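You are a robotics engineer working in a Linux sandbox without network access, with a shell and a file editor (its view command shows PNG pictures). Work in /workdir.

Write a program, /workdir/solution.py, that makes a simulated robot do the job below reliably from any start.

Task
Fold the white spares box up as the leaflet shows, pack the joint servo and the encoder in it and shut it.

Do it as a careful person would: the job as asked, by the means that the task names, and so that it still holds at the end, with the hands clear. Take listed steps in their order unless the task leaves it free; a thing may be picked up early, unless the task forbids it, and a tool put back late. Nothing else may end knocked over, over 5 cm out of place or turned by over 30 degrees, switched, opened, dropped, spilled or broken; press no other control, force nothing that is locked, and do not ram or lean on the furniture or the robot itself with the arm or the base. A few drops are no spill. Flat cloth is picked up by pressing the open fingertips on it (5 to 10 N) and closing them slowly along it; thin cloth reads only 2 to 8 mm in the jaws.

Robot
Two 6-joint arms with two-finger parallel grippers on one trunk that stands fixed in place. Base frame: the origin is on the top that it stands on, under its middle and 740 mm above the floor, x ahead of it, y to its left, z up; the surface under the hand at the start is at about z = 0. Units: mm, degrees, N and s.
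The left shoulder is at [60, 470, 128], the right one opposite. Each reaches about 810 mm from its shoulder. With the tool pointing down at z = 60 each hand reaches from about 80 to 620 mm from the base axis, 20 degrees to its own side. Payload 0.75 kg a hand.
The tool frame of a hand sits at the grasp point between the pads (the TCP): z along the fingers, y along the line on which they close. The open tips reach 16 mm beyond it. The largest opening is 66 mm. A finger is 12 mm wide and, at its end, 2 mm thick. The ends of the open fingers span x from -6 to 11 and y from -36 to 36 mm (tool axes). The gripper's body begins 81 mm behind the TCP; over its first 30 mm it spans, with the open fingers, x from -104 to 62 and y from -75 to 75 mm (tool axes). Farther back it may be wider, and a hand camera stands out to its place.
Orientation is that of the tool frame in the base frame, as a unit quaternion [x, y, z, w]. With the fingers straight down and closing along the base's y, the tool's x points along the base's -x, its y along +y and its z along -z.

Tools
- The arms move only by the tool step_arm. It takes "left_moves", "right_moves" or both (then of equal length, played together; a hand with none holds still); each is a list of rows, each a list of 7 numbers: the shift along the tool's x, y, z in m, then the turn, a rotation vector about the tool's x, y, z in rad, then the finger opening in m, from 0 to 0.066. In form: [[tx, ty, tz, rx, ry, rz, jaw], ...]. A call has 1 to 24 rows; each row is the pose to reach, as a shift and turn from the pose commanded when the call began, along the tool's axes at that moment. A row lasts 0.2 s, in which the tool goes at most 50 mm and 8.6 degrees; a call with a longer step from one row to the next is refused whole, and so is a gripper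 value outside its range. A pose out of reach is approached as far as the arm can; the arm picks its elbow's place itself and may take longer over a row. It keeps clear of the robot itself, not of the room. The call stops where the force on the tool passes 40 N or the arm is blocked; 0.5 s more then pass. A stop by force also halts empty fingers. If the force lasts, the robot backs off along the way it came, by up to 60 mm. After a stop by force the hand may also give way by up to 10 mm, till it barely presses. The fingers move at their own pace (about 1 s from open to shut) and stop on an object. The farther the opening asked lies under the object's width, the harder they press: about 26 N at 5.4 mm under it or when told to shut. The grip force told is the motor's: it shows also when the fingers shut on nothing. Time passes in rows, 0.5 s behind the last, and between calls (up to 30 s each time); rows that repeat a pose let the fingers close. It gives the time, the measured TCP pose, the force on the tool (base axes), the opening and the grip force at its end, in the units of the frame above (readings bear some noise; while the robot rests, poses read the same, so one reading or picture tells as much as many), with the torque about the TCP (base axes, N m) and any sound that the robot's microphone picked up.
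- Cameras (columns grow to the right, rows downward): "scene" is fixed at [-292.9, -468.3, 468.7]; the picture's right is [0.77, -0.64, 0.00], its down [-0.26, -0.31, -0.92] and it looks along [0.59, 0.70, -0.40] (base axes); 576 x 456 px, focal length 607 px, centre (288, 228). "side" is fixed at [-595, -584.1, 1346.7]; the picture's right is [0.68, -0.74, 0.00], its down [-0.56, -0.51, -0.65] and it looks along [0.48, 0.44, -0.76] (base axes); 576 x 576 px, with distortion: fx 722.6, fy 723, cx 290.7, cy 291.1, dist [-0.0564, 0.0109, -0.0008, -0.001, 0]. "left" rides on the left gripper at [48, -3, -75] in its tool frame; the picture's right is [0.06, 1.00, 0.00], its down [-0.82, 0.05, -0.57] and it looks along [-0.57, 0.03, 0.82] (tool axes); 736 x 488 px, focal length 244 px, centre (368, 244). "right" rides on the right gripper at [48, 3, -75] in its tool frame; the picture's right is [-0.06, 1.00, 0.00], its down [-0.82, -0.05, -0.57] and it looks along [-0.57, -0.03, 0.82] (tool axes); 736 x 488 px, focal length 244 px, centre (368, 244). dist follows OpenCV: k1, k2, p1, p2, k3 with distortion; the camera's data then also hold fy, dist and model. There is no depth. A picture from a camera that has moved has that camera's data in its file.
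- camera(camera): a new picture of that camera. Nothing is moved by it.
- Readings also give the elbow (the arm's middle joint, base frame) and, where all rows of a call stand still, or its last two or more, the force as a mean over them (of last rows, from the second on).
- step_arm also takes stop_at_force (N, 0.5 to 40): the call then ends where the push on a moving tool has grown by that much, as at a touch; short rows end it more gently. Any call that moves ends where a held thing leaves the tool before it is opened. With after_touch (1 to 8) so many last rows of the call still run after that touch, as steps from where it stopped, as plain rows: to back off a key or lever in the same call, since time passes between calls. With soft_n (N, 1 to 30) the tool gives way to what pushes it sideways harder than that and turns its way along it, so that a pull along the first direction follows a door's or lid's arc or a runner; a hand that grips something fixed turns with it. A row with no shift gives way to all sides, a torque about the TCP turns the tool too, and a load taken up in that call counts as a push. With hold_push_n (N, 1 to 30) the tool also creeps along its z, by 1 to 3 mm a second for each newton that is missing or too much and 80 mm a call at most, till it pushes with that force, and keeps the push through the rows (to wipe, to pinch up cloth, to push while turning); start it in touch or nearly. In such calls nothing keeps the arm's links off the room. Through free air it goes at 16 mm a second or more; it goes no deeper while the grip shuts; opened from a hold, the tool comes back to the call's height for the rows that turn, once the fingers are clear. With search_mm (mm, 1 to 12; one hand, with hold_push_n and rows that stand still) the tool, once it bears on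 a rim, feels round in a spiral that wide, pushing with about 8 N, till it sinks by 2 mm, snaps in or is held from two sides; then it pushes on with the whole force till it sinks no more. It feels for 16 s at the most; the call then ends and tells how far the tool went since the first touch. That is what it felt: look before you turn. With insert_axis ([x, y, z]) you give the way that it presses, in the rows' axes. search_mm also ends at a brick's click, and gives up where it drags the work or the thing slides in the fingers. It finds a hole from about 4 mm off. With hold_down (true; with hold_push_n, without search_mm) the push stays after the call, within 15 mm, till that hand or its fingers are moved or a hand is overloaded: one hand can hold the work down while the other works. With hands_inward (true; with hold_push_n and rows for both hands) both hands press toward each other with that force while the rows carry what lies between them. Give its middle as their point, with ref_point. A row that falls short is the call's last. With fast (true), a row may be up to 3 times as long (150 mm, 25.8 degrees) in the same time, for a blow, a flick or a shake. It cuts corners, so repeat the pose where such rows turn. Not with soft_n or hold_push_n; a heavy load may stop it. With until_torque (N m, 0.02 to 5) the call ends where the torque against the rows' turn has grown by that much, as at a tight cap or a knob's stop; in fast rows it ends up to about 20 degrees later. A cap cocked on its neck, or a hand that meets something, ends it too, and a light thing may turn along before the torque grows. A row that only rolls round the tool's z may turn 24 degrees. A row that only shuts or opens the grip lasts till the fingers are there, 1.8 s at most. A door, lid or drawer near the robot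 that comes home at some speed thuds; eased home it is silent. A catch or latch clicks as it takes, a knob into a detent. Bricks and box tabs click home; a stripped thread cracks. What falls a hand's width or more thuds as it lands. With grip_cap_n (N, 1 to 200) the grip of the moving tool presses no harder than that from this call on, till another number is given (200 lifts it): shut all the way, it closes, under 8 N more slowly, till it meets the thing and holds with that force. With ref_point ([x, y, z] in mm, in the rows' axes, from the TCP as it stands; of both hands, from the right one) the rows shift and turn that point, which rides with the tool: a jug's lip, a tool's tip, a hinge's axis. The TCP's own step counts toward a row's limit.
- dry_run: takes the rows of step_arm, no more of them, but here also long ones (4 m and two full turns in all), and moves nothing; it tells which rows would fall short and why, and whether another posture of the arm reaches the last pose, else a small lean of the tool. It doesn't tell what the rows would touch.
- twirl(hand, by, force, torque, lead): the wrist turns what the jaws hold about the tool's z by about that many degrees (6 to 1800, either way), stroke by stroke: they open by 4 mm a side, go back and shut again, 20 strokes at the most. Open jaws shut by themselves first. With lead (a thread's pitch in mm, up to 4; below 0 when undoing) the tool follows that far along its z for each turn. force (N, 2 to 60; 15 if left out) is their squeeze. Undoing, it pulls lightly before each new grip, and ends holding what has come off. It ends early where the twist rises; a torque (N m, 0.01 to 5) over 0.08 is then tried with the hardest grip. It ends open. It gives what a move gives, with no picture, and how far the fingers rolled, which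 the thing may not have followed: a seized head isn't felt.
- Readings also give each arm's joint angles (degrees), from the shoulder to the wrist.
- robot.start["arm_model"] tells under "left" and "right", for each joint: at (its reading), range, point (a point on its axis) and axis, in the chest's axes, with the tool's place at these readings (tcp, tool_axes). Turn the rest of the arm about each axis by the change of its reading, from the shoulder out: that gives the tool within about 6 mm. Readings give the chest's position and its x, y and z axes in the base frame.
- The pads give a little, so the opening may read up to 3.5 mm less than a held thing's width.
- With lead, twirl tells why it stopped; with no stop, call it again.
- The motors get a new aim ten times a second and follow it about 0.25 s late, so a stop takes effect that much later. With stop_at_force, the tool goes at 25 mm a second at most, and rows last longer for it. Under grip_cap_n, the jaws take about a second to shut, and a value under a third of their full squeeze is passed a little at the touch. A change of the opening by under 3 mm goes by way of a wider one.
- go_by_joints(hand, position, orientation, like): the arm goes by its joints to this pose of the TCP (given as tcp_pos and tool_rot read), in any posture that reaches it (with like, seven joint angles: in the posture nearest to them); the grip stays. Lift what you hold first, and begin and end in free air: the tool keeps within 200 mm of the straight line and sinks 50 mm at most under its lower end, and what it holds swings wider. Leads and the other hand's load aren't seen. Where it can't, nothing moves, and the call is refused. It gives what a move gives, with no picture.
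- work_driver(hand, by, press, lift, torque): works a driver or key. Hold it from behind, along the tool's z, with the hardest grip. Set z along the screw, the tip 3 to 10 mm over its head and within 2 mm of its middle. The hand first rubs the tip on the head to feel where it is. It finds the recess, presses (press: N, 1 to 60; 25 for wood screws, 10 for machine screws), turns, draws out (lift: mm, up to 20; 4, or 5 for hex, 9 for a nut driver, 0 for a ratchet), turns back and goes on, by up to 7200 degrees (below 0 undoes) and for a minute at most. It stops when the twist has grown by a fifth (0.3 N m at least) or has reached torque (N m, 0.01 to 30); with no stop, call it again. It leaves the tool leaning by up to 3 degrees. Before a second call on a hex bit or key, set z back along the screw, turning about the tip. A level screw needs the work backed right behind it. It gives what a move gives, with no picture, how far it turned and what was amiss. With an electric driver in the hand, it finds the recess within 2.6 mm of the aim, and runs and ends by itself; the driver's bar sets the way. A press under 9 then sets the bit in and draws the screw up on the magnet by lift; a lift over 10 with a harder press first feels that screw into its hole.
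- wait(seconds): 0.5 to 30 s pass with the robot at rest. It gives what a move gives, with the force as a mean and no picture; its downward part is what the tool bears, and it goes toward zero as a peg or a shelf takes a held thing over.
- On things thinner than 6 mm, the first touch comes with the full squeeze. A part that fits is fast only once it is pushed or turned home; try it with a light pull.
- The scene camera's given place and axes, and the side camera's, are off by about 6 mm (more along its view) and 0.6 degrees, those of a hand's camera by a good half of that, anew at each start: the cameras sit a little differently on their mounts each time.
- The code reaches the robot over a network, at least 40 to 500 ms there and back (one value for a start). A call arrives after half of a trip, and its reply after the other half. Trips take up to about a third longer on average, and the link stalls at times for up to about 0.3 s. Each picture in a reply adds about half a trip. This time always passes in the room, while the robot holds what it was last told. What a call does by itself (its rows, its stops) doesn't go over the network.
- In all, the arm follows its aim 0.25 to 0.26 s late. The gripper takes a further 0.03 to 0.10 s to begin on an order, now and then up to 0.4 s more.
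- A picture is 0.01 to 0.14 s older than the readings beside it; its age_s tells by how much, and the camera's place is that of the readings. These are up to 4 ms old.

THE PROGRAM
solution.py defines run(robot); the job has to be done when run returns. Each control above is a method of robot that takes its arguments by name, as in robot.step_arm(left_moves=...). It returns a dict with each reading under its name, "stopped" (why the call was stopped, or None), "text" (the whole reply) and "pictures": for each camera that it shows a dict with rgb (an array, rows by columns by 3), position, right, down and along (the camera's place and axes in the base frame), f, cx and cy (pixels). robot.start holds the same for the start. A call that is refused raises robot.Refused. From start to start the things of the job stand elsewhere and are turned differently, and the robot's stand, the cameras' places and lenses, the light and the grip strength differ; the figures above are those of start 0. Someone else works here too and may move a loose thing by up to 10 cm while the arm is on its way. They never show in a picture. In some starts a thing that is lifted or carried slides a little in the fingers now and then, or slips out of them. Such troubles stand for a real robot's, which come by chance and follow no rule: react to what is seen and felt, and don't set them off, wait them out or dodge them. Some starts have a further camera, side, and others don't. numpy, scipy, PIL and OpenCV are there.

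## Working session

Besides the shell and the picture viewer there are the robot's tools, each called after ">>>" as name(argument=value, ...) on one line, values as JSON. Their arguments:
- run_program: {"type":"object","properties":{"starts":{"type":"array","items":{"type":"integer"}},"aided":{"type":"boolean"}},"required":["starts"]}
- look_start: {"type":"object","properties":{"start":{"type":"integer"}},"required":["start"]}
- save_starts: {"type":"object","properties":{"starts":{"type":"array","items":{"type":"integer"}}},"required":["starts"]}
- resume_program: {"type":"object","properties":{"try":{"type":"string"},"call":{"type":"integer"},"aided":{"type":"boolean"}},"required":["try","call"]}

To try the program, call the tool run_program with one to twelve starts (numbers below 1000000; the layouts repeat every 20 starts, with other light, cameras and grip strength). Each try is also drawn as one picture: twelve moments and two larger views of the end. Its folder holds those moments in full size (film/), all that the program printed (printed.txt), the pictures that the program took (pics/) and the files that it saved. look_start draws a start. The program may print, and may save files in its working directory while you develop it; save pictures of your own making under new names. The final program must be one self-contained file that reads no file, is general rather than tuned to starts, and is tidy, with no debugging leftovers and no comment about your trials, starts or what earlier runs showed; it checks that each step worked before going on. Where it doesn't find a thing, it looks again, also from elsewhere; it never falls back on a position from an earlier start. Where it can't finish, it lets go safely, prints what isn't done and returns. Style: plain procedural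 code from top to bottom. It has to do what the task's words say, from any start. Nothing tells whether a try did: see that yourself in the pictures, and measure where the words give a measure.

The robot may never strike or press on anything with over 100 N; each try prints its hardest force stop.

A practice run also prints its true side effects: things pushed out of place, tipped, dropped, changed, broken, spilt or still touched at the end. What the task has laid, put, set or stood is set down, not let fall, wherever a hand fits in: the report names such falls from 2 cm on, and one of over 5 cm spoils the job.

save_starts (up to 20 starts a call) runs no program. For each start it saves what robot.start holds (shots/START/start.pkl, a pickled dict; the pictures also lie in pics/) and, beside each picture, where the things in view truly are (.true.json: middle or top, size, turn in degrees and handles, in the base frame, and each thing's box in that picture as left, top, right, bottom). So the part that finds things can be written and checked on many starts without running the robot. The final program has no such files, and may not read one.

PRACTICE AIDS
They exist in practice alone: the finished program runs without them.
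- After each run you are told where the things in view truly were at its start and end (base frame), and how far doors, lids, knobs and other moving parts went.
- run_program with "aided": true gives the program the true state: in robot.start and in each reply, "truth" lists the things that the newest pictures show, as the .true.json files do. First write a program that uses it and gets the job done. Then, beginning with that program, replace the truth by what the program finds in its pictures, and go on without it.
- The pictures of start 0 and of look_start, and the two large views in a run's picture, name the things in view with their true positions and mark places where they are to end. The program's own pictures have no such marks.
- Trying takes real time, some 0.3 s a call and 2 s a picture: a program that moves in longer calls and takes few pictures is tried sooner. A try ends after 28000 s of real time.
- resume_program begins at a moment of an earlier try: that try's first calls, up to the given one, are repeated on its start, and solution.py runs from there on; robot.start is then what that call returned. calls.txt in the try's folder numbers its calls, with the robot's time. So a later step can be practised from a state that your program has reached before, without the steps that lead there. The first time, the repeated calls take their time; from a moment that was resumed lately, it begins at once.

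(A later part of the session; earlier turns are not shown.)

```bash
cd /workdir; cat dev/motion.py dev/task.py dev/harness.py
```

```text
import re

import numpy as np
from scipy.spatial.transform import Rotation as Rot

HANDS = ("left", "right")
X, Y, Z = np.eye(3)
DOWN = np.diag([-1.0, 1.0, -1.0])
TIP = np.array([3.0, 0.0, 16.0])
USED = [0, 1, 3, 4, 5, 6]
STIFFNESS = np.array([150.0, 190.0, 290.0, 70.0, 50.0, 10.0])

arms = {}
box = {}
state = {}


def turn(axis, degrees):
    x, y, z = axis
    c, s = np.cos(np.radians(degrees)), np.sin(np.radians(degrees))
    return c * np.eye(3) + s * np.array([[0, -z, y], [z, 0, -x], [-y, x, 0]]) + (1 - c) * np.outer(axis, axis)


def from_vector(v):
    n = np.linalg.norm(v)
    return np.eye(3) if n < 1e-12 else turn(v / n, np.degrees(n))


def to_vector(R):
    return Rot.from_matrix(R).as_rotvec()


def forward(hand, q):
    arm = arms[hand]
    R, t, axes, points = np.eye(3), np.zeros(3), [], []
    for axis, point, angle in zip(arm["axes"], arm["points"], q - arm["at"]):
        axes.append(R @ axis)
        points.append(R @ point + t)
        Q = turn(axis, angle)
        t, R = t + R @ (point - Q @ point), R @ Q
    return R @ arm["tcp"] + t, R @ arm["tool"], np.array(axes), np.array(points)


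def inverse(hand, p, R, q):
    q = np.array(q, float)
    for _ in range(40):
        here, Q, axes, points = forward(hand, q)
        miss = np.r_[p - here, 200 * to_vector(R @ Q.T)]
        if np.linalg.norm(miss) < 0.01:
            break
        J = np.c_[np.cross(axes, here - points), 200 * axes].T
        step = np.degrees(np.linalg.solve(J.T @ J + 9 * np.eye(6), J.T @ miss))
        q += step * min(1.0, 20 / abs(step).max())
    return q


def note(reply):
    for hand in HANDS:
        arm = arms[hand]
        p, R = np.array(reply[hand + "_tcp_pos"]), Rot.from_quat(reply[hand + "_tool_rot"]).as_matrix()
        arm["read"] = p, R
        arm["q"] = inverse(hand, p, R, np.array(reply[hand + "_joint angles"])[USED])
        arm["width"] = reply[hand + "_grip_width"]
        arm["force"] = np.array(reply[hand + "_wrist_force"])
    return reply


def set_up_arms(start):
    chest, chest_axes = np.array(start["chest position"]), np.array(start["chest axes"])
    for hand in HANDS:
        m = start["arm_model"][hand]
        axes = np.array(m["axis"])[USED] @ chest_axes
        arms[hand] = dict(
            at=np.array(m["at"])[USED], limits=np.array(m["range"])[USED],
            axes=axes / np.linalg.norm(axes, axis=1)[:, None],
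            points=np.array(m["point"])[USED] @ chest_axes + chest,
            tcp=np.array(m["tcp"]) @ chest_axes + chest,
            tool=Rot.from_matrix((np.array(m["tool_axes"]) @ chest_axes).T).as_matrix(),
            offset=np.zeros(6), mount=np.zeros(6), jaw=66.0, push=np.zeros(3))
    note(start)
    for arm in arms.values():
        arm["sent"] = arm["read"]


def tip_pose(hand, q=None):
    p, R = forward(hand, (arms[hand]["q"] if q is None else q) + arms[hand]["offset"])[:2]
    return p + R @ TIP, R


def anchor(robot, hand):
    arm = arms[hand]
    p, R = arm["read"]
    r = note(robot.go_by_joints(hand=hand, position=list(p), orientation=list(Rot.from_matrix(R).as_quat())))
    arm["sent"] = p, R
    arm["aim"] = inverse(hand, p, R, arm["q"])
    return r


def posture(yaw=0, x=0, y=0):
    """Fingers down, turned by yaw about the vertical, the wrist leaning toward +x and +y by so many degrees."""
    return from_vector(np.radians([-y, x, 0.0])) @ turn(Z, yaw) @ DOWN


def at(x, y, z, R, jaw=0, speed=100, offset=0, push=(0, 0, 0)):
    """A waypoint in the box's frame, for the point between the fingertips that lies offset along the closing line."""
    tip = np.array([x, y, z], float) - offset * R[:, 1]
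    return box["p"] + box["R"] @ tip, box["R"] @ R, jaw, speed, box["R"] @ push


class Trouble(Exception):
    pass


def solve(hand, tip, R, near):
    """The joint readings that put the fingertips there, or None if the arm can't."""
    arm = arms[hand]
    q = inverse(hand, tip - R @ TIP, R, near + arm["offset"]) - arm["offset"]
    within = (q > arm["limits"][:, 0] + 1).all() and (q < arm["limits"][:, 1] - 1).all()
    return q if within and np.linalg.norm(tip_pose(hand, q)[0] - tip) < 0.5 else None


def within_reach(hand, path):
    """The first part of a path, as far as the arm's joints can follow it."""
    q = arms[hand]["aim"]
    for k, (tip, R, *_) in enumerate(path):
        q = solve(hand, tip, R, q)
        if q is None:
            return path[:k]
    return path


def command(hand, q, trend, push):
    """The pose to ask for so that soft joints with friction get to q and the fingertips push with that force."""
    p, R, axes, points = forward(hand, q)
    wrist = p - 200 * R[:, 2]
    weights = [(1, 0.8, (points[1] + points[2]) / 2), (2, 0.7, (points[2] + wrist) / 2), (5, 0.9, p - R @ [10, 0, 110])]
    load = sum((np.arange(6) <= joint) * mass * (np.cross(place - points, -9.81e-3 * Z) * axes).sum(1)
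               for joint, mass, place in weights)
    sag = load * [0, 0.187, 0.1, 0.6, 0.4, 0]
    stiction = np.array([0.17, 0.43 + 0.11 * abs(load[1]), 0.52, 0.14, 0.21, 0.15])
    torque = (np.cross(p + R @ TIP - points, push) * axes).sum(1) / 1000
    return forward(hand, q - sag + stiction * trend * (1 - 0.025 * np.linalg.norm(push)) + np.degrees(torque / STIFFNESS))[:2]


def rotation_between(hand, R0, R, roll):
    """Splits a turn into a swing of the fingers' direction and a twist about it that keeps the wrist within its range."""
    normal = np.cross(R0[:, 2], R[:, 2])
    swing = normal * np.arctan2(np.linalg.norm(normal), R0[:, 2] @ R[:, 2]) / (np.linalg.norm(normal) + 1e-12)
    twist = np.degrees(to_vector((from_vector(swing) @ R0).T @ R)[2])
    sense = np.sign(arms[hand]["axes"][5] @ arms[hand]["tool"][:, 2])
    if abs(twist) > 90 and abs(roll + sense * twist) > 180:
        twist -= 360 * np.sign(twist)
    return swing, twist, roll + sense * twist


def glide(robot, **paths):
    options = {k: paths.pop(k) for k in list(paths) if k not in HANDS}
    poses = {hand: [] for hand in paths}
    last = {hand: tip_pose(hand, arms[hand]["aim"]) + (arms[hand]["push"], arms[hand]["aim"][5]) for hand in paths}
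    for leg in range(max(len(path) for path in paths.values())):
        goals = {hand: path[min(leg, len(path) - 1)] for hand, path in paths.items()}
        turns, count = {}, 1
        for hand, (p, R, jaw, speed, push) in goals.items():
            p0, R0, push0, roll = last[hand]
            swing, twist, _ = turns[hand] = rotation_between(hand, R0, R, roll)
            count = max(count, np.linalg.norm(p - p0) / (0.2 * speed), np.linalg.norm(push - push0) / 5,
                        np.hypot(np.degrees(np.linalg.norm(swing)), twist) / 7)
        count = int(np.ceil(count - 0.01))
        for hand, (p, R, jaw, _, push) in goals.items():
            (p0, R0, push0, _), (swing, twist, roll) = last[hand], turns[hand]
            for s in np.arange(1, count + 1) / count:
                between = from_vector(s * swing) @ R0 @ turn(Z, s * twist)
                poses[hand].append((p0 + s * (p - p0), between, jaw, push0 + s * (push - push0)))
            last[hand] = p, R, push, roll
    commands, ends = {hand: [] for hand in paths}, {}
    for hand in paths:
        q, trend = arms[hand]["aim"], np.zeros(6)
        for tip, R, jaw, push in poses[hand]:
            before, q = q, solve(hand, tip, R, q)
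            if q is None:
                raise Trouble(f"the {hand} hand can't reach {tip.round()}")
            trend = np.clip(trend + (q - before) / 0.15, -1, 1)
            commands[hand].append(command(hand, q, trend, push) + (jaw,))
        commands[hand] += [commands[hand][-1], command(hand, q, 0, push) + (jaw,)]
        ends[hand] = dict(aim=q, jaw=jaw, push=push)
    done, total = 0, len(next(iter(commands.values())))
    while done < total:
        count = -(-(total - done) // -(-(total - done) // 24))
        rows = {}
        for hand in paths:
            p0, R0 = arms[hand]["sent"]
            rows[hand + "_moves"] = [[*map(float, (p - p0) @ R0 / 1000), *map(float, to_vector(R0.T @ R)), float(jaw) / 1000]
                                     for p, R, jaw in commands[hand][done:done + count]]
            arms[hand]["sent"] = commands[hand][done + count - 1][:2]
        reply = note(robot.step_arm(**rows, **options))
        hitches = [str(value) for key, value in reply.items() if value and (key == "stopped" or "out of reach" in key)]
        if hitches:
            for hand in paths:
                arms[hand].update(sent=arms[hand]["read"], aim=arms[hand]["q"], push=np.zeros(3))
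            slip = re.match(r"stopped in row (\d+).*held thing left", hitches[0])
            if not slip:
                raise Trouble(hitches[0])
            count = max(1, int(slip[1]) - 1)
            print('   slip', hitches[0][:40])
        done += count
    for hand in paths:
        arms[hand].update(ends[hand])
    robot.mark()
    return reply
from vision import *

SIDE = {"left": 1, "right": -1}
WORK_PLACE, WORK_YAW = np.array([205.0, 45.0, 0.0]), 0.0


def parked(hand):
    return np.array([260.0, 310.0 * SIDE[hand], 210.0]), posture(), 66, 200, np.zeros(3)


def look_pose(hand, target, R, distance=170):
    tip = target - distance * R[:, 2]
    tip[0] = np.clip(tip[0], 170, 310)
    return tip, R, 66, 200, np.zeros(3)


def survey(robot, hand, shots):
    views = []
    for along, yaw, lean_x, lean_y in shots:
        s = SIDE[hand]
        target = box["p"] + box["R"] @ [0, along, 0]
        glide(robot, **{hand: [look_pose(hand, target, posture(s * yaw, lean_x, s * lean_y))]})
        view = photograph(robot, hand)
        if match_blank(view, box["p"], box["yaw"]):
            views.append(view)
    return views


def calibrate_on_blank(robot):
    score, place, yaw = find_blank([make_view(name, p) for name, p in robot.start["pictures"].items()])
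    set_box(place, yaw)
    views = []
    glide(robot, left=[parked("left")], right=[parked("right")])
    for hand, places in (("left", (120, 60, 0, -40, 40)), ("right", (-60, -90, -40, -100, -20))):
        shots = zip(places, (-75, -35, 0, 40, 80), (0, 20, -20, 10, -10), (25, 5, 15, 30, 10))
        views += survey(robot, hand, shots)
        glide(robot, **{hand: [parked(hand)]})
    state["groups"] = [views]
    print("calibrated", len(views), calibrate(state["groups"]), box["p"], box["yaw"])


def in_box(p):
    return (p - box["p"]) @ box["R"]


def drag(robot, place, yaw):
    spots = {"left": (0, 170), "right": (0, -110)}
    R = {hand: posture(0, 0, 25 * SIDE[hand]) for hand in HANDS}

    def both(z, speed, shift=None):
        return {hand: [at(*(np.array(spots[hand]) + (shift[hand] if shift else 0)), z, R[hand], 0, speed)] for hand in HANDS}

    glide(robot, **both(60, 200))
    glide(robot, **both(12, 80))
    glide(robot, **both(CARD - 6, 30))
    robot.say('pressed', *HANDS)
    set_box([*place[:2], box["p"][2]], yaw)
    glide(robot, **both(CARD - 6, 60))
    robot.say('dragged', *HANDS)
    lag = {hand: spots[hand] - in_box(tip_pose(hand)[0])[:2] for hand in HANDS}
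    glide(robot, **both(CARD - 6, 30, lag))
    robot.say('dragged', *HANDS)
    spots = {hand: in_box(tip_pose(hand)[0])[:2] for hand in HANDS}
    glide(robot, **both(CARD - 6, 30))
    glide(robot, **both(60, 80))


def other(hand):
    return HANDS[1 - HANDS.index(hand)]


def holding(hand, x, y, z=CARD, jaw=50, speed=30, push=(0, 0, 0), lean=30):
    return at(x, y, z, posture(-90 * SIDE[hand], 0, lean * SIDE[hand]), jaw, speed, 0, push)


def hold(hand, x, y, jaw=50):
    """The way of a hand that comes to hold the card down with both fingertips."""
    return [holding(hand, x, y, 75, jaw, 200), holding(hand, x, y, 16, jaw, 120), holding(hand, x, y, CARD + 3, jaw),
            holding(hand, x, y, CARD + 3, jaw, push=(0, 0, -18))]


def unhold(hand, x, y, jaw=50):
    return [holding(hand, x, y, CARD + 3, jaw), holding(hand, x, y, 16, jaw, 60), holding(hand, x, y, 75, jaw, 150)]


def crease_pose(hand, crease, outward, jaw, lean):
    """Poses, measured from a crease, of the pad that works the panel beyond it."""
    u = np.array([*outward, 0.0])
    flip = SIDE[hand] * u[0] + u[1]
    upright = np.c_[np.cross(flip * u, -Z), flip * u, -Z]

    def pose(out, z, push=(0, 0), speed=50, away=0):
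        R = turn(X, -away * SIDE[hand]) @ turn(np.cross(u, Z), lean) @ upright
        return at(*(crease + out * u[:2]), z, R, jaw, speed, flip * jaw / 2, push[0] * u + push[1] * Z)
    return pose


def spoke(degrees):
    return np.array([np.cos(np.radians(degrees)), np.sin(np.radians(degrees))])


def raise_edge(robot, hand, crease, outward, width, rest):
    """Presses a pad against a panel's edge and lifts it. Gives the panel's angle, or 0 if the edge slipped off."""
    jaw, lean, pull = (66, -5, 12) if rest < 5 else (30, -10, 8)
    pose = crease_pose(hand, crease, outward, jaw, lean)
    reach, gap = width * spoke(rest)
    depth = min(gap, 9)
    down = (0, -8 * (gap < 12))
    glide(robot, **{hand: [pose(width + 7, gap + 14, speed=120), pose(width + 7, gap - depth, speed=30), pose(width + 7, gap - depth, down)]})
    glide(robot, **{hand: [pose(reach, gap - depth, (-pull, down[1] / 2), 15)]})
    angles = np.linspace(rest, max(rest + 32, 45 * (rest >= 5)), 4)[1:]
    glide(robot, **{hand: [pose(*(width * spoke(a) - [0, depth]), -pull * spoke(a) + 5 * spoke(a + 90), 20) for a in angles]})
    robot.say('raised', hand)
    tip, R = tip_pose(hand)
    tip = in_box(tip) - [*crease, 0]
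    out = tip[:2] @ outward + arms[hand]["width"] / 2 * spoke(lean)[0]
    up = tip[2] + arms[hand]["width"] / 2 * spoke(lean)[1] + depth
    print('    radius', np.hypot(out, up).round(1), 'angle', np.degrees(np.arctan2(up, out)).round(1))
    return np.degrees(np.arctan2(up, out)) if np.hypot(out, up) > width - 9 else 0


def fold_up(robot, hand, crease, outward, width, angle, wait, away=25):
    pose = crease_pose(hand, crease, outward, 30, -10)
    rest = 0
    for _ in range(5):
        reached = raise_edge(robot, hand, crease, outward, width, rest)
        if reached and rest >= 5:
            break
        rest = max(rest, 0.57 * reached - 7)
        glide(robot, **{hand: [crease_pose(hand, crease, outward, arms[hand]["jaw"], -7)(*place) for place in ((width - 6, 26), (width + 7, 24))]})
        robot.say('left', hand)

    def behind(a, force=5):
        place = 0.74 * width * spoke(a) + CARD / 2 * (spoke(a - 90) + [0, 1])
        return pose(*place, force * spoke(a + 90), away=away * min(1, (a - 45) / 60))

    glide(robot, **{hand: [pose(0.42 * width, 0.7 * width, (-5, 0), away=away / 3)] + [behind(a) for a in np.linspace(90, angle, 4)]})
    robot.say('folded', hand, other(hand))
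    robot.wait(seconds=wait)
    glide(robot, **{hand: [behind(a, 0) for a in np.linspace(angle, 70, 4)[1:]] + [pose(0.5 * width, 80, speed=120, away=away)]})
    robot.say('rest', hand)


def ear_pose(hand, sx):
    """Poses of a hand that grips an ear from above, for given angles of the side and of the ear."""
    sy = SIDE[hand]

    def pose(side, ear, jaw, rise=0, speed=60):
        tilt = turn(Y, sx * (90 - side))
        swing = tilt @ turn(Z, sx * sy * ear)
        place = [76.5 * sx, 78.2 * sy - 1.5, CARD / 2] + swing @ [0, 40 * sy, 27 + rise]
        return at(*place, swing @ posture(-90 * sy), jaw, speed)
    return pose


def fold_ear(robot, hand, sx, side, rest, wait):
    pose = ear_pose(hand, sx)
    glide(robot, **{hand: [pose(side, rest, 40, 60, 200), pose(side, rest, 40, 0, 100)]})
    glide(robot, grip_cap_n=200, **{hand: [pose(side, rest, 0)] * 4})
    roll = within_reach(hand, [pose(91, a, 0) for a in [*np.linspace(rest, 141, 14)[1:], 146, 151, 155]])
    glide(robot, **{hand: roll})
    robot.say('max', hand)
    if wait:
        robot.wait(seconds=wait)
    glide(robot, **{hand: [pose(91, a, 0) for a in (134, 113, 92)] + [pose(91, 92, 24)] * 2 + [pose(91, 92, 24, 60, 100)]})
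    robot.say('rest', hand)
import pickle,time,numpy as np,os,copy
np.set_printoptions(precision=1,suppress=True,linewidth=200)
SHORT={'right side':'RS','left side':'LS','right front ear':'RFE','left front ear':'LFE','right back ear':'RBE','left back ear':'LBE','front wall':'FW','wall top':'WT','inner wall':'IW','back wall':'BW','lid':'LID','lid flap':'FL','right lid wing':'RW','left lid wing':'LW'}
class Rec:
    def __init__(s,robot,M,n0=0):
        s.robot=robot;s.start=robot.start;s.Refused=robot.Refused;s.n=n0;s.M=M;s.t0=time.time();s.truth=robot.start.get('truth',[]);s.t=robot.start.get('t',0);s.log=[];s.marks={};s.known={t['name']:t for t in s.truth}
    def __getattr__(s,name):
        f=getattr(s.robot,name)
        def call(*a,**k):
            r=f(*a,**k);s.n+=1;s.t=r.get('t',s.t)
            if r.get('truth'): s.truth=r['truth'];s.known.update({t['name']:t for t in s.truth})
            for line in r.get('text','').split('\n'):
                if any(w in line for w in('click','thud','sound','heard','micro','crack')) and 'truth' not in line: print('   call',s.n,[k for k in r if isinstance(r[k],str) and k!='text'],line[:200])
            if name=='camera':
                os.makedirs('cams',exist_ok=True)
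                pickle.dump(dict(name=k.get('camera'),pic=r['pictures'][k.get('camera')],truth=r.get('truth'),state=s.snapshot()),open(f'cams/{s.n:04d}.pkl','wb'))
            s.log.append((s.n,name,k,{a:b for a,b in r.items() if a not in('pictures','text')}))
            return r
        return call
    def snapshot(s): return {'arms':s.M.arms,'box':s.M.box,'state':{k:v for k,v in s.M.state.items() if k!='groups'}}
    def mark(s):
        s.marks[s.n]=pickle.dumps(s.snapshot());pickle.dump(s.marks,open('marks.pkl','wb'))
    def check(s,name):
        s.mark();print(f'== checkpoint {name}: call {s.n}, t {s.t}, real {time.time()-s.t0:.0f}')
    def load(s,run,n):
        import glob
        f=glob.glob(f'/workdir/runs/{run}*/ck_{n}.pkl')
        d=pickle.load(open(f[0],'rb')) if f else pickle.loads(pickle.load(open(glob.glob(f'/workdir/runs/{run}*/marks.pkl')[0],'rb'))[n])
        for k,v in d.items(): getattr(s.M,k).clear();getattr(s.M,k).update(v)
        s.n=n
        for a in s.M.arms.values(): a.setdefault('push',np.zeros(3))
    def angles(s):
        o=[]
        for t in s.truth:
            n=t['name'].replace('white spares box ','')
            if n in SHORT and abs(t['now'])>=1: o.append(f"{SHORT[n]}={t['now']:.0f}")
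            if n=='white spares box': o.insert(0,f"box{[int(v) for v in t['centre']]},{t['yaw']:.0f},t{t['tilt']}")
        return ' '.join(o)
    def say(s,label,*hands):
        M=s.M;o=''
        for h in hands:
            p=(M.tip_pose(h)[0]-M.box['p'])@M.box['R'];a=(M.tip_pose(h,M.arms[h]['aim'])[0]-M.box['p'])@M.box['R']
            o+=f" {h[0]}{p} err{p-a} F{(M.arms[h]['force']@M.box['R']).round(0)} w{M.arms[h]['width']}"
        print(f'[{s.n}] {label}{o} | {s.angles()}')
    def dump(s): pickle.dump(s.log,open('log.pkl','wb'))
    def true_pose(s):
        T={t['name'].replace('white spares box ',''):t for t in s.truth}
        b=T['white spares box'];ys=[]
        for n,off in(('right side',-90),('left side',90),('front wall',180),('back wall',0)):
            if n in T: ys.append((np.degrees(np.arctan2(T[n]['axis'][1],T[n]['axis'][0]))-off+180)%360-180)
        yaw=np.mean(ys+[b['yaw']]);R=s.M.turn(s.M.Z,yaw)
        ps=[np.array(b['centre'])+R@[0,1.5,0]]
        for n,c in(('right side',(76.5,-1.5)),('left side',(-76.5,-1.5)),('front wall',(0,-83.1)),('back wall',(0,80.1))):
            if n in T: ps.append(np.array(T[n]['pivot'])-R@[*c,0])
        return np.mean(ps,0)*[1,1,0],yaw
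    def sync(s):
        M=s.M;p,yaw=s.true_pose()
        if 'gauge' not in M.state: M.state['gauge']=(M.box['p']-p,M.box['yaw']-yaw)
        g=M.state['gauge'];M.set_box(p+g[0],yaw+g[1])
    def ang(s,name): return s.known['white spares box '+name]['now']
    def dry(s,label,**paths):
        M=s.M;rows={};n=max(len(p) for p in paths.values())
        for h,path in paths.items():
            p0,R0=M.arms[h]['sent'];q=M.arms[h]['aim'];rows[h+'_moves']=[]
            for k in range(n):
                tip,R,jaw=path[min(k,len(path)-1)][:3]
                q=M.inverse(h,tip-R@M.TIP,R,q);p=tip-R@M.TIP
                rows[h+'_moves'].append([*map(float,(p-p0)@R0/1000),*map(float,M.to_vector(R0.T@R)),jaw/1000])
        r=s.robot.dry_run(**rows);s.n+=1
        print(label,'->',r['text'][:420].replace('\n',' | '))
```

```bash
cd /workdir; cat dev/vision.py dev/clear.py
```

```text
import cv2
import numpy as np
from scipy.ndimage import map_coordinates
from scipy.optimize import least_squares
from motion import *

CARD = 3.0


def mirrored(half):
    return half + [(-x, y) for x, y in half[::-1]]


def paired(name, parent, point, axis, outline):
    flip = np.array([-1, 1])
    return {"right " + name: (parent.replace("*", "right"), point, axis, outline),
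            "left " + name: (parent.replace("*", "left"), point * flip, axis * -flip, (outline * flip)[::-1])}


# Each panel: its parent, a point on its crease, the crease's direction and its outline as it lies flat.
PANELS = {
    "floor": (None, None, None, mirrored([(76.5, -83.1), (76.5, 80.1)])),
    **paired("side", "floor", (76.5, 0), (0, -1), [(76.5, -79.7), (125.4, -79.7), (125.4, 76.7), (76.5, 76.7)]),
    **paired("front ear", "* side", (0, -79.7), (-1, 0), [(79.8, -79.7), (79.8, -139.6), (113.3, -139.6), (123.5, -119.6), (123.5, -79.7)]),
    **paired("back ear", "* side", (0, 76.7), (1, 0), [(79.7, 76.7), (123.3, 76.7), (123.3, 113), (113.7, 133), (79.7, 133)]),
    "front wall": ("floor", (0, -83.1), (-1, 0), mirrored([(78, -132.1), (78, -83.1)])),
    "wall top": ("front wall", (0, -132.1), (-1, 0), mirrored([(74, -139.1), (74, -132.1)])),
    "inner wall": ("wall top", (0, -139.1), (-1, 0), mirrored([(24, -185.9), (25.5, -188.9), (58, -188.9), (59.5, -185.9), (70.8, -185.9), (73.6, -139.1)])),
    "back wall": ("floor", (0, 80.1), (1, 0), mirrored([(76.4, 80.1), (76.4, 128.8)])),
    "lid": ("back wall", (0, 128.8), (1, 0), mirrored([(72, 128.8), (72, 281.7)])),
    **paired("lid wing", "lid", (72, 0), (0, -1), [(72, 135.1), (81.2, 137.5), (91.6, 145.6), (101.5, 158.9), (112.5, 179.5), (112.5, 258.8), (72, 274.3)]),
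    "lid flap": ("lid", (0, 281.7), (1, 0), mirrored([(66.9, 281.7), (55.1, 321.5)])),
}
SLOT = np.array([(23.6, -78.8), (23.6, -74.3), (60.4, -74.3), (60.4, -78.8)])


def panel_frames(angles):
    frames = {"floor": (np.eye(3), np.zeros(3))}
    for name, (parent, point, axis, _) in list(PANELS.items())[1:]:
        R, t = frames[parent]
        pivot, Q = np.array([*point, CARD / 2]), turn(np.array([*axis, 0.0]), angles.get(name, 0))
        frames[name] = R @ Q, t + R @ (pivot - Q @ pivot)
    return frames


def inside(polygon, points):
    a, b = polygon[:, None], np.roll(polygon, -1, 0)[:, None]
    x, y = points[:, 0], points[:, 1]
    crossing = (a[..., 1] > y) != (b[..., 1] > y)
    return (crossing & (x < a[..., 0] + (y - a[..., 1]) * (b[..., 0] - a[..., 0]) / (b[..., 1] - a[..., 1] + 1e-12))).sum(0) % 2 == 1


def cut_edges(spacing=4.0):
    """Points along the cut edges of the flat blank, with their outward normals and their panels."""
    outlines = [(name, np.array(panel[3], float)) for name, panel in PANELS.items()]
    found = []
    for name, outline in outlines + [("floor", SLOT), ("floor", (SLOT * [-1, 1])[::-1])]:
        for a, b in zip(outline, np.roll(outline, -1, 0)):
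            length = np.linalg.norm(b - a)
            normal = np.array([b[1] - a[1], a[0] - b[0]]) / length
            count = int((length - 2) // spacing)
            for s in (np.arange(count) + 0.5) / max(count, 1):
                p = a + (b - a) * s
                if not any(inside(o, (p + normal * 0.7)[None])[0] for n, o in outlines if n != name):
                    found.append((name, [*p, CARD], [*normal, 0]))
    return [np.array(column) for column in zip(*found)]


EDGE_PANEL, EDGE_POINT, EDGE_NORMAL = cut_edges()


def make_view(name, picture):
    axes = Rot.from_matrix(np.array([picture["right"], picture["down"], picture["along"]]).T).as_matrix()
    view = dict(name=name, rgb=np.asarray(picture["rgb"]), p=np.array(picture["position"], float), R=axes,
                f=np.array([picture["f"], picture.get("fy", picture["f"])]),
                centre=np.array([picture["cx"], picture["cy"]]) - 0.5, k1=picture.get("dist", [0])[0])
    if name in HANDS:
        view["q"] = arms[name]["q"].copy()
    return view


def camera_pose(view, offset=None, mount=None):
    if view["name"] not in HANDS:
        return view["p"], view["R"]
    arm = arms[view["name"]]
    offset, mount = (arm["offset"], arm["mount"]) if offset is None else (offset, mount)
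    if "on tool" not in view:
        p, R = forward(view["name"], view["q"])[:2]
        view["on tool"] = (view["p"] - p) @ R, R.T @ view["R"]
    p, R = forward(view["name"], view["q"] + offset)[:2]
    return p + R @ (view["on tool"][0] + mount[:3]), R @ from_vector(np.radians(mount[3:])) @ view["on tool"][1]


def project(view, pose, points):
    local = (points - pose[0]) @ pose[1]
    plane = local[..., :2] / np.maximum(local[..., 2:], 1e-3)
    plane = plane * (1 + view["k1"] * np.minimum((plane ** 2).sum(-1, keepdims=True), 1))
    pixels = view["centre"] + view["f"] * plane
    height, width = view["rgb"].shape[:2]
    seen = (local[..., 2] > 15) & (pixels > 2).all(-1) & (pixels < [width - 3, height - 3]).all(-1)
    return pixels, seen


def table_grid(cell, low=(-200, -500), high=(700, 700)):
    xs, ys = np.meshgrid(np.arange(low[0], high[0], cell), np.arange(low[1], high[1], cell), indexing="ij")
    return np.stack([xs, ys, np.zeros(xs.shape)], -1).astype(float)


def card_evidence(view):
    """Per pixel +1 for the colour of card, -1 for that of the table and 0 for anything else."""
    rgb = cv2.GaussianBlur(view["rgb"].astype(np.float32), (0, 0), 1.0) + 4
    tint, light = np.log(rgb[..., 1] / rgb[..., 0]), rgb[..., 1]
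    pixels, seen = project(view, camera_pose(view), table_grid(8, (50, -250), (450, 400)))
    u, v = pixels[seen].round().astype(int).T
    if len(u) < 100:
        return np.zeros(light.shape, np.float32)
    lit = light[v, u] > 0.5 * np.percentile(light[v, u], 90)
    low, high = np.percentile(tint[v, u][lit], [8, 85])
    if high - low < 0.08:
        return np.zeros(light.shape, np.float32)
    table_light = np.median(light[v, u][lit & (tint[v, u] > (low + high) / 2)])
    card = (tint < (low + high) / 2) & (tint > low - 0.5 * (high - low)) & (light > 0.8 * table_light)
    table = (tint > (low + high) / 2) & (light > 0.55 * table_light)
    return card.astype(np.float32) - table


def find_blank(views, near=None):
    """Slides and turns the blank's outline over the table till it fits the pictures best: score, place, yaw."""
    cell, reach = 5, 68
    grid = table_grid(cell)
    votes = np.zeros(grid.shape[:2], np.float32)
    for view in views:
        pixels, seen = project(view, camera_pose(view), grid)
        pixels = np.where(seen[..., None], pixels, -9).astype(np.float32)
        votes += cv2.remap(card_evidence(view), pixels[..., 0], pixels[..., 1], cv2.INTER_LINEAR)
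    votes = np.pad(np.clip(votes, -1, 1), reach)
    yaws, too_far = range(-180, 180, 3), 0
    if near:
        yaws = near[1] + np.arange(-9, 9.1, 1.5)
        too_far = np.linalg.norm(grid - near[0], axis=-1) > 45
    best = -np.inf, None, None
    for yaw in yaws:
        shape = np.zeros((2 * reach + 1,) * 2, np.uint8)
        for panel in PANELS.values():
            corners = np.array(panel[3]) @ turn(Z, yaw)[:2, :2].T / cell + reach
            cv2.fillPoly(shape, [np.round(corners[:, ::-1] * 16).astype(np.int32)], 1, shift=4)
        shape = cv2.morphologyEx(shape, cv2.MORPH_CLOSE, np.ones((3, 3)))
        rim = cv2.dilate(shape, np.ones((9, 9))) - shape
        pattern = np.float32(shape - 0.7 * cv2.erode(shape, np.ones((9, 9))) - 1.0 * rim)
        score = cv2.matchTemplate(votes, pattern, cv2.TM_CCORR) / abs(pattern).sum() - too_far
        i, j = np.unravel_index(score.argmax(), score.shape)
        if score[i, j] > best[0]:
            best = score[i, j], grid[i, j], float(yaw)
    return best


def robot_mask(view):
    """Marks the black parts of the robot, which hide the work."""
    if "mask" not in view:
        light = cv2.GaussianBlur(view["rgb"].astype(np.float32), (0, 0), 1.0)[..., 1]
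        dark = (light < 0.42 * np.percentile(light, 92)).astype(np.uint8)
        view["mask"] = cv2.dilate(cv2.morphologyEx(dark, cv2.MORPH_OPEN, np.ones((11, 11))), np.ones((9, 9)))
    return view["mask"]


def seek_edges(view, pose, points, normals, reach):
    """Looks across each cut edge for the step from card to something darker."""
    if "red" not in view:
        view["red"] = np.log(cv2.GaussianBlur(view["rgb"][..., 0].astype(np.float32), (0, 0), 0.7) + 20)
    pixels, seen = project(view, pose, points)
    along = project(view, pose, points + np.cross(normals, Z))[0] - pixels
    across = along[:, ::-1] * [1, -1] / (np.linalg.norm(along, axis=1)[:, None] + 1e-9)
    across *= np.sign((across * (project(view, pose, points + normals)[0] - pixels)).sum(1))[:, None]
    steps = np.arange(-reach - 1, reach + 1.01, 0.5)
    line = (pixels[:, None] + across[:, None] * steps[:, None]).T[::-1]
    profile = map_coordinates(view["red"], line, order=1, mode="nearest").T
    hidden = map_coordinates(robot_mask(view), line, order=0, cval=1).T[:, 1:-1]
    drop = (profile[:, :-2] - profile[:, 2:]) * (hidden == 0)
    i, j = np.arange(len(drop)), np.clip(drop.argmax(1), 1, drop.shape[1] - 2)
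    before, peak, after = drop[i, j - 1], drop[i, j], drop[i, j + 1]
    shift = steps[j + 1] + np.clip(0.25 * (before - after) / np.minimum(before - 2 * peak + after, -1e-6), -0.5, 0.5)
    good = seen & (peak > 0.035)
    return points[good], (pixels + across * shift[:, None])[good], across[good]


def edge_misses(view, pose, matches):
    points, pixels, across = matches
    return ((project(view, pose, points)[0] - pixels) * across).sum(1)


def seen_from_box(pose, place, yaw):
    R = turn(Z, yaw)
    return (pose[0] - place) @ R, R.T @ pose[1]


def match_blank(view, place, yaw):
    """Draws the blank's outline onto its edges in one picture; tells whether they agree."""
    _, place, yaw = find_blank([view], (place, yaw))
    p, R = seen_from_box(camera_pose(view), place, yaw)

    def moved(x):
        swing = from_vector(x[3:] / 200)
        return swing @ (p - pivot) + pivot + x[:3], swing @ R

    pivot, x = p * [1, 1, 0], np.zeros(6)
    for reach in (14, 9, 6, 4, 3, 2):
        matches = seek_edges(view, moved(x), EDGE_POINT, EDGE_NORMAL, reach)
        if len(matches[0]) < 50:
            return False
        x = least_squares(lambda x: np.r_[edge_misses(view, moved(x), matches), 0.05 * x], x,
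                          loss="cauchy", f_scale=max(0.5, reach / 5)).x
    misses = abs(edge_misses(view, moved(x), matches))
    view["matches"] = [part[misses < 1] for part in matches]
    p, R = moved(x)
    heading = camera_pose(view)[1] @ R.T
    view["blank yaw"] = np.degrees(np.arctan2(heading[1, 0], heading[0, 0]))
    view["blank place"] = (camera_pose(view)[0] - heading @ p) * [1, 1, 0]
    return (misses < 1).sum() >= 60 and np.median(misses) < 0.35


def calibrate(groups):
    """Finds the joints' offsets, the cameras' mounts and the blank's pose in each group of pictures."""
    spread = np.r_[np.tile([0.4, 0.4, 0.4, 2, 2, 2, 5, 5, 5, 0.4, 0.4, 0.4], 2), 1.0]

    def misses(x):
        found = [0.7 * x[:25] / spread]
        for group, (px, py, yaw) in zip(groups, x[25:].reshape(-1, 3)):
            for view in group:
                own = x[12 * HANDS.index(view["name"]):][:12]
                pose = seen_from_box(camera_pose(view, own[:6], own[6:]), np.array([px, py, x[24]]), yaw)
                found.append(edge_misses(view, pose, view["matches"]) * 0.5)
        return np.concatenate(found)

    first = [arms[hand][key] for hand in HANDS for key in ("offset", "mount")] + [[0]]
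    first += [[*group[-1]["blank place"][:2], group[-1]["blank yaw"]] for group in groups]
    fit = least_squares(misses, np.concatenate(first), loss="soft_l1", f_scale=1.0, x_scale="jac")
    for k, hand in enumerate(HANDS):
        arms[hand].update(offset=fit.x[12 * k:12 * k + 6], mount=fit.x[12 * k + 6:12 * k + 12])
    set_box(np.array([*fit.x[-3:-1], fit.x[24]]), fit.x[-1])
    return 2 * np.sqrt(np.mean(fit.fun[25:] ** 2))


def set_box(place, yaw):
    box.update(p=np.array(place, float), yaw=yaw, R=turn(Z, yaw))


def photograph(robot, name):
    return make_view(name, robot.camera(camera=name)["pictures"][name])
"""offline clearance model (design aid)"""
from task import *
from scipy.spatial import cKDTree
def boxpts(lo,hi,d=6):
    ax=[np.linspace(a,b,max(2,int((b-a)/d)+1)) for a,b in zip(lo,hi)]
    G=np.stack(np.meshgrid(*ax,indexing='ij'),-1).reshape(-1,3)
    return G[(np.isclose(G,lo)|np.isclose(G,hi)).any(1)]
def grip_parts(jaw):
    f=[]
    for z in np.arange(16,-82,-4.):
        d=16-z
        q=boxpts((-3-.19*d,jaw/2,z),(9+.13*d,jaw/2+2+.364*d,z+.01),4);f+=[q,q*[1,-1,1]]
    cyl=np.array([(30*np.cos(a),30*np.sin(a),z) for a in np.arange(0,6.28,.25) for z in np.arange(-215,-110,6)])
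    return dict(finger=np.vstack(f),rail=boxpts((-22,-75,-110),(22,75,-81)),cam=boxpts((22,-20,-97),(64,20,-72)),d405=boxpts((-118,-23,-145),(-22,23,-92)),body=cyl)
def hand_pts(hand,wp,q=None):
    tip,R,jaw=wp[:3];P={k:tip-R@TIP+v@R.T for k,v in grip_parts(jaw).items()}
    if q is not None:
        pts=forward(hand,q)[3];w=tip-R@TIP-200*R[:,2];a=pts[2];d=(a-w)/np.linalg.norm(a-w);e1=np.cross(d,Z);e1/=np.linalg.norm(e1);e2=np.cross(d,e1)
        P['arm']=np.array([w+d*s+30*(np.cos(t)*e1+np.sin(t)*e2) for s in np.arange(-20,250,8) for t in np.arange(0,6.28,.3)])
    return P
def panel_pts(angles,d=4):
    o={}
    for n,(R,t) in panel_frames(angles).items():
        ol=np.array(PANELS[n][3],float);g=np.stack(np.meshgrid(np.arange(ol[:,0].min()+.01,ol[:,0].max(),d),np.arange(ol[:,1].min()+.01,ol[:,1].max(),d)),-1).reshape(-1,2)
        g=np.vstack([g[inside(ol,g)]]+[a+(b-a)*np.linspace(0,1,20)[:,None] for a,b in zip(ol,np.roll(ol,-1,0))])
        o[n]=box['p']+(np.c_[g,np.full(len(g),1.5)]@R.T+t)@box['R'].T
    return o
def pole():
    a=[(48*np.cos(t),48*np.sin(t),z) for t in np.arange(0,6.28,.15) for z in np.arange(0,45,6)]
    a+=[(38*np.cos(t),38*np.sin(t),z) for t in np.arange(0,6.28,.15) for z in np.arange(45,120,6)]
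    a+=[(-140*s+25*np.cos(t),25*np.sin(t),80+530*s) for t in np.arange(0,6.28,.2) for s in np.arange(0,1,.015)]
    return {'pole':np.array(a)}
def gap(A,B):
    best=(1e9,'')
    for kb,b in B.items():
        T=cKDTree(b)
        for ka,a in A.items():
            best=min(best,(T.query(a)[0].min(),f'{ka}-{kb}'))
    return f'{best[1]} {best[0]:.0f}'
def report(label,angles=None,**wps):
    P={};o=label+': '
    for h,wp in wps.items():
        q=solve(h,wp[0],wp[1],inverse(h,wp[0]-wp[1]@TIP,wp[1],np.array([SIDE[h]*-70+0*arms[h]['aim'][0],20,70,0,70,0])*0+arms[h]['aim']))
        P[h]=hand_pts(h,wp,q);body={k:v for k,v in P[h].items() if k!='finger'};allp=np.vstack(list(P[h].values()))
        o+=f"{h[0]}[q {'NO' if q is None else q.round().astype(int)} {gap(P[h],pole())} zmin {min(v[:,2].min() for v in body.values()):.0f} leaf {(allp[:,0]-.51*allp[:,2]).max():.0f}"
        if angles is not None: o+=' '+gap(body,panel_pts(angles))+' '+gap({'finger':P[h]['finger']},{k:v for k,v in panel_pts(angles).items() if k!='floor'})
        o+='] '
    if len(P)==2: o+=gap(P['left'],P['right'])
    print(o)
```

```bash
cd /workdir; cat runs/038*/solution.py; echo ------; cat runs/043*/solution.py; echo -----; cat runs/047*/solution.py; echo ----; cat tmp/c5.py; cat tmp/off.py; cat tmp/mont.py; ls runs/048*; ls runs/048*/pics
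```

```text
import sys; sys.path.insert(0,'/workdir/dev')
import task as M
from task import *
from harness import Rec
def run(robot):
    robot=Rec(robot,M); robot.load('007',44); robot.sync()
    width=48.9
    for s,yy,force,wait in ((1,0,12,3),(-1,55,12,12)):
        c,u=np.array([76.5*s,yy]),(s,0)
        pose=crease_pose('left',c,u,66,-5)
        H=lambda z,speed=30,push=(0,0,0):holding('right',-26*s,yy,z,0,speed,push,40)
        glide(robot,left=[pose(55,90,speed=200,away=25),pose(55,75,speed=200)],right=[holding('right',-26*s,-50,100,0,200,lean=40)])
        glide(robot,right=[H(90,200),H(16,120),H(4),H(4,push=(5*s,0,-19))],left=[pose(width+7,14,speed=120)])
        glide(robot,left=[pose(width+7,0,speed=30),pose(width+7,0,(0,-8))])
        glide(robot,left=[pose(width,0,(-12,-4),15)]);robot.say('pull','left','right')
        for a in (15,30,45):
            glide(robot,left=[pose(*(width*spoke(a)),-11*spoke(a)+4*spoke(a+90),20)]);robot.say(str(a),'left')
        glide(robot,left=[pose(*width*spoke(35)),pose(57,30)]);robot.say('rest','left','right')
        pose=crease_pose('left',c,u,30,-10)
        glide(robot,left=[pose(width+7,14),pose(width+7,0,speed=30),pose(width+7,0,(0,-4))])
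        glide(robot,left=[pose(width-3,0,(-7,-2),15)]);robot.say('in','left')
        glide(robot,left=[pose(*((width-4)*spoke(a)-[0,6]),-6*spoke(a)+4*spoke(a+90),20) for a in (20,35,50)]);robot.say('raised','left')
        def behind(a,force=5):
            place=0.8*width*spoke(a)+CARD/2*(spoke(a-90)+[0,1])
            return pose(*place,force*spoke(a+90),away=25*min(1,(a-45)/60))
        glide(robot,left=[pose(0.42*width,0.7*width,(-5,0),away=8)]+[behind(a) for a in (90,110,130)]);robot.say('130','left','right')
        glide(robot,left=[behind(150,force)]);robot.say('150','left','right')
        glide(robot,left=[behind(160,force+3)]);robot.say('160','left','right')
        robot.wait(seconds=wait);robot.say('waited')
        glide(robot,left=[behind(a,0) for a in (130,100,75)]+[pose(0.5*width,80,speed=120,away=25)]);robot.say('rest','left')
        glide(robot,right=[H(4),H(16,60),H(90,150),holding('right',0,-70,100,0,200)],left=[at(60*s,80,100,posture(-90,0,25),30,200)]); robot.sync();robot.say('up')
    robot.check('sides')
    robot.dump()
------
import sys; sys.path.insert(0,'/workdir/dev')
import task as M
from task import *
from harness import Rec
def run(robot):
    robot=Rec(robot,M); robot.load('042',99); robot.sync()
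    fold_ear(robot,'right',-1,92,-36,4)
    glide(robot,left=unhold('left',0,114,60))
    robot.sync()
    robot.check('ears')
    c,u=np.array([0,-135.6]),(0,-1);width=50.3
    H=lambda z,speed=30,push=(0,0,0),y=10:at(0,y,z,posture(0,0,30),0,speed,0,push)
    pose=crease_pose('right',c,u,66,-5)
    glide(robot,right=[pose(57,90,speed=200)],left=[H(100,150)])
    glide(robot,left=[H(16,100),H(4),H(4,push=(0,-5,-19))],right=[pose(width + 7, 14, speed=120)])
    glide(robot,right=[pose(width + 7, 0, speed=30), pose(width + 7, 0, (0,-8))])
    glide(robot,right=[pose(width,0,(-12,-4),15)])
    glide(robot,right=[pose(*(width * spoke(a)), -11 * spoke(a) + 4 * spoke(a + 90), 20) for a in (15,30,45,55)]);robot.say('55','right')
    glide(robot,right=[pose(*width*spoke(40)),pose(57,30)]);robot.say('rest','right','left')
    pose=crease_pose('right',np.array([0,-83.1]),u,30,-10)
    glide(robot,right=[pose(110,2),pose(100,2,(-5,0),20)]);robot.say('in','right')
    glide(robot,right=[pose(out,z,(-3,1)) for out,z in ((90,20),(75,40),(55,58),(35,70),(15,76),(-5,78))]);robot.say('up','right')
    glide(robot,right=[pose(15,76),pose(70,66),pose(90,130)]);robot.say('rest','right','left')
    robot.check('curled')
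    def P(y,z,lean,jaw,speed=30,push=(0,0,0)):
        return at(0,y,z,posture(0,0,-lean),jaw,speed,jaw/2,push)
    glide(robot,right=[P(-170,120,25,50,120),P(-165,70,50,50,100),P(-100,68,50,40),P(-80,70,50,40)]);robot.say('start','right')
    for y,z,lean,jaw,f in ((-73,67,45,40,(7,-5)),(-68,60,38,38,(6,-7)),(-66,53,30,35,(3,-8)),(-66,47,25,32,(1,-9)),(-67,41,20,30,(-1,-9))):
        glide(robot,right=[P(y,z,lean,jaw,20,(0,*f))]);robot.say(str((y,z)),'right')
    glide(robot,left=[H(4),H(20,60),H(80,100,y=70)]);robot.say('free','right')
    for y,z,lean,jaw,f in ((-64,32,8,23,5),(-64,22,0,22,3),(-68,18,0,18,3),(-72,18,0,13,3)):
        glide(robot,right=[P(y,z,lean,jaw,30,(0,0,-f))]*2);robot.say(str((y,z)),'right')
    glide(robot,grip_cap_n=200,right=[P(-79.6,18,0,0,30,(0,0,-3))]*4);robot.say('shut','right')
    glide(robot,right=[P(-79.6,18,0,0,30,(0,0,-18))]*2);robot.say('down','right')
    robot.dump()
-----
import sys; sys.path.insert(0,'/workdir/dev')
import task as M
from task import *
from harness import Rec
def P(y,z,lean,jaw,speed=30,push=(0,0,0)):
    return at(35,y,z,posture(0,0,-lean),jaw,speed,jaw/2,push)
def run(robot):
    robot=Rec(robot,M); robot.load('043',106); robot.sync()
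    c,u=np.array([-8,-135.6]),(0,-1);width=50.3
    H=lambda z,speed=30,push=(0,0,0),y=10:at(-15,y,z,posture(0,0,30),0,speed,0,push)
    pose=crease_pose('right',c,u,66,-5)
    glide(robot,right=[pose(57,90,speed=200)],left=[H(100,150)])
    glide(robot,left=[H(16,100),H(4),H(4,push=(0,-5,-19))],right=[pose(width + 7, 14, speed=120)])
    glide(robot,right=[pose(width + 7, 0, speed=30), pose(width + 7, 0, (0,-8))])
    glide(robot,right=[pose(width,0,(-12,-4),15)])
    glide(robot,right=[pose(*(width * spoke(a)), -11 * spoke(a) + 4 * spoke(a + 90), 20) for a in (15,30,45,52)]);robot.say('52','right')
    glide(robot,right=[pose(*width*spoke(40)),pose(57,30)]);robot.say('rest','right','left')
    pose=crease_pose('right',np.array([-8,-83.1]),u,30,-10)
    glide(robot,right=[pose(110,2),pose(100,2,(-5,0),20)]);robot.say('in','right')
    glide(robot,right=[pose(out,z,(-3,1)) for out,z in ((92,20),(78,42),(58,60),(38,72),(18,78),(0,80))]);robot.say('up','right')
    glide(robot,right=[pose(18,78),pose(70,66),pose(90,110,speed=100)]);robot.say('rest','right','left')
    robot.check('curled')
    glide(robot,right=[P(-175,90,30,16,120),P(-165,50,50,16,100)])
    for y,z in ((-122,50),(-100,60),(-85,64)):
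        glide(robot,right=[P(y,z,50,16,40)]);robot.say(str((y,z)),'right')
    for y,z,lean,jaw,f in ((-75,64,50,16,(8,-6)),(-69,59,40,21,(7,-8)),(-66,52,30,23,(3,-9)),(-67,43,20,21,(-1,-7)),(-61,27,8,26,(-2,-5)),(-57,14,0,29,(-2,-5)),(-59,8,0,27,(-2,-3))):
        glide(robot,right=[P(y,z,lean,jaw,20,(0,*f))]);robot.say(str((y,z)),'right')
    glide(robot,right=[P(-66,8,0,20,30)]);robot.say('20','right')
    glide(robot,grip_cap_n=200,right=[P(-79.6,8,0,0,30)]*4);robot.say('shut','right')
    glide(robot,right=[P(-79.6,8,0,0,30,(0,0,-10))]*2);robot.say('down','right')
    glide(robot,right=[P(-67,8,0,25)]*3);robot.say('open','right')
    robot.dump()
----
from off import *
load('048',135)
from clear import *
set_box([208,40,0],0)
A0={'right side':90,'left side':90,'right back ear':81,'left back ear':81,'right front ear':90,'left front ear':90,'front wall':90,'wall top':90,'inner wall':90}
H=holding('right',0,-35,3,60,lean=15)
for a,r,lean in ((0,248,-5),(20,241,-5),(40,236,5),(60,205,30),(90,180,15)):
    pose=crease_pose('left',np.array([0,80.1]),(0,1),66,lean)
    report(f'lift {a}',{**A0,'back wall':a},left=pose(*(r*spoke(a))),right=H)
import sys,pickle,glob;sys.path.insert(0,'/workdir/dev')
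import task as M
from task import *
np.set_printoptions(precision=1,suppress=True,linewidth=200)
def load(run,n):
    f=glob.glob(f'/workdir/runs/{run}*/ck_{n}.pkl')
    d=pickle.load(open(f[0],'rb')) if f else pickle.loads(pickle.load(open(glob.glob(f'/workdir/runs/{run}*/marks.pkl')[0],'rb'))[n])
    for k,v in d.items(): getattr(M,k).clear();getattr(M,k).update(v)
import sys,cv2,numpy as np
def mont(files,cols,out,scale=1.0,labels=None):
    ims=[cv2.imread(f) if isinstance(f,str) else f for f in files]
    ims=[cv2.resize(i,None,fx=scale,fy=scale,interpolation=cv2.INTER_AREA if scale<1 else cv2.INTER_CUBIC) for i in ims]
    h=max(i.shape[0] for i in ims);w=max(i.shape[1] for i in ims)
    rows=(len(ims)+cols-1)//cols
    M=np.zeros((rows*h,cols*w,3),np.uint8)
    for k,i in enumerate(ims):
        r,c=divmod(k,cols)
        M[r*h:r*h+i.shape[0],c*w:c*w+i.shape[1]]=i
        t=labels[k] if labels else (files[k].split('/')[-1] if isinstance(files[k],str) else str(k))
        cv2.putText(M,str(t),(c*w+3,r*h+14),0,0.5,(0,0,255),1)
    cv2.imwrite(out,M)
if __name__=='__main__':
    mont(sys.argv[4:],int(sys.argv[2]),sys.argv[1],float(sys.argv[3]))
calls.txt
cams
film
film.png
log.pkl
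marks.pkl
pics
printed.txt
solution.py
180_scene.json
180_scene.png
181_right.json
181_right.png
182_left.json
182_left.png
```

View /workdir/start0/pics/000_scene.png

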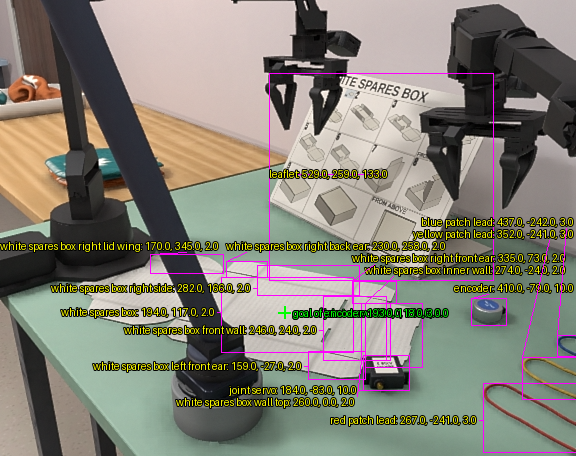

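```bash
cd /workdir; python tmp/mont.py tmp/m.png 2 1.0 runs/048*/pics/180_scene.png runs/048*/pics/181_right.png runs/048*/pics/182_left.png; cat runs/048*/printed.txt | tail -20; ls pics | head; ls tmp
```

```text
left_elbow: [111.5, 352.6, 403
[130] open r[ 34.7 -79.   11.3] err[-0.3  0.5  3.3] F[-1. -4.  0.] w25.4 | box[209, 44, 2],7,t0 RFE=90 FW=90 IW=104 WT=74 LS=91 LBE=81 LFE=90 RS=90 RBE=80
[131] above r[ 35.  -77.8  53.8] err[0.  0.2 0.8] F[-3. -3. -2.] w0.1 | box[209, 44, 2],7,t0 WT=80 RFE=90 IW=99 FW=90 LS=91 LBE=81 RBE=80 RS=90 LFE=90
   call 132 ['heard'] heard: click, click
[132] 10 r[ 35.3 -77.7  53.6] err[0.3 0.3 0.6] F[ 5.  8. 14.] w0.1 | box[209, 44, 1],7,t0 WT=81 RFE=90 IW=98 FW=90 LS=91 LBE=81 RBE=80 RS=90 LFE=90
['text', 'heard'] t: 341.3
left_tcp_pos: [202.4, 69.3, 14.4]
left_tool_rot: [-0.079, 0.966, -0.246, -0.008]
left_wrist_force: [1.7, 2.6, 1
[133] 18 r[ 35.3 -77.6  53.1] err[0.3 0.4 0.1] F[-1. -1. 16.] w0.1 | box[209, 44, 1],7,t0 RFE=90 WT=86 IW=94 FW=90 LS=91 LBE=81 RBE=80 RS=90 LFE=90
['text'] t: 342.9
left_tcp_pos: [202.4, 69.3, 14.4]
left_tool_rot: [-0.079, 0.966, -0.246, -0.008]
left_wrist_force: [1.0, 1.7, 1
[134] 25 r[ 35.3 -77.6  52.6] err[ 0.3  0.4 -0.4] F[ 5.  8. 27.] w0.1 | box[209, 44, 1],7,t0 RFE=90 WT=91 IW=88 FW=89 LS=91 LBE=81 RBE=80 RS=90 LFE=90
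['text'] t: 344.4
left_tcp_pos: [202.4, 69.2, 14.4]
left_tool_rot: [-0.079, 0.966, -0.246, -0.008]
left_wrist_force: [0.9, 1.8, 1
[135] free r[  36.3 -152.1  119.7] err[ 1.3  0.9 -0.3] F[2. 4. 1.] w65.9 | box[209, 43, 2],7,t0 LBE=81 WT=93 RBE=80 RFE=90 FW=89 IW=86 LS=91 LFE=90 RS=90
c1.py
c2.py
c3.py
c4.py
c5.py
cal.py
cal2.py
fing.py
kin.py
m.png
m1.png
m2.png
mont.py
mos.png
mos.py
mos2.py
off.py
poses.pkl
poses2.pkl
segs.pkl
t1.py
t2.py
t3.py
t4.py
t5.py
truths.py
```

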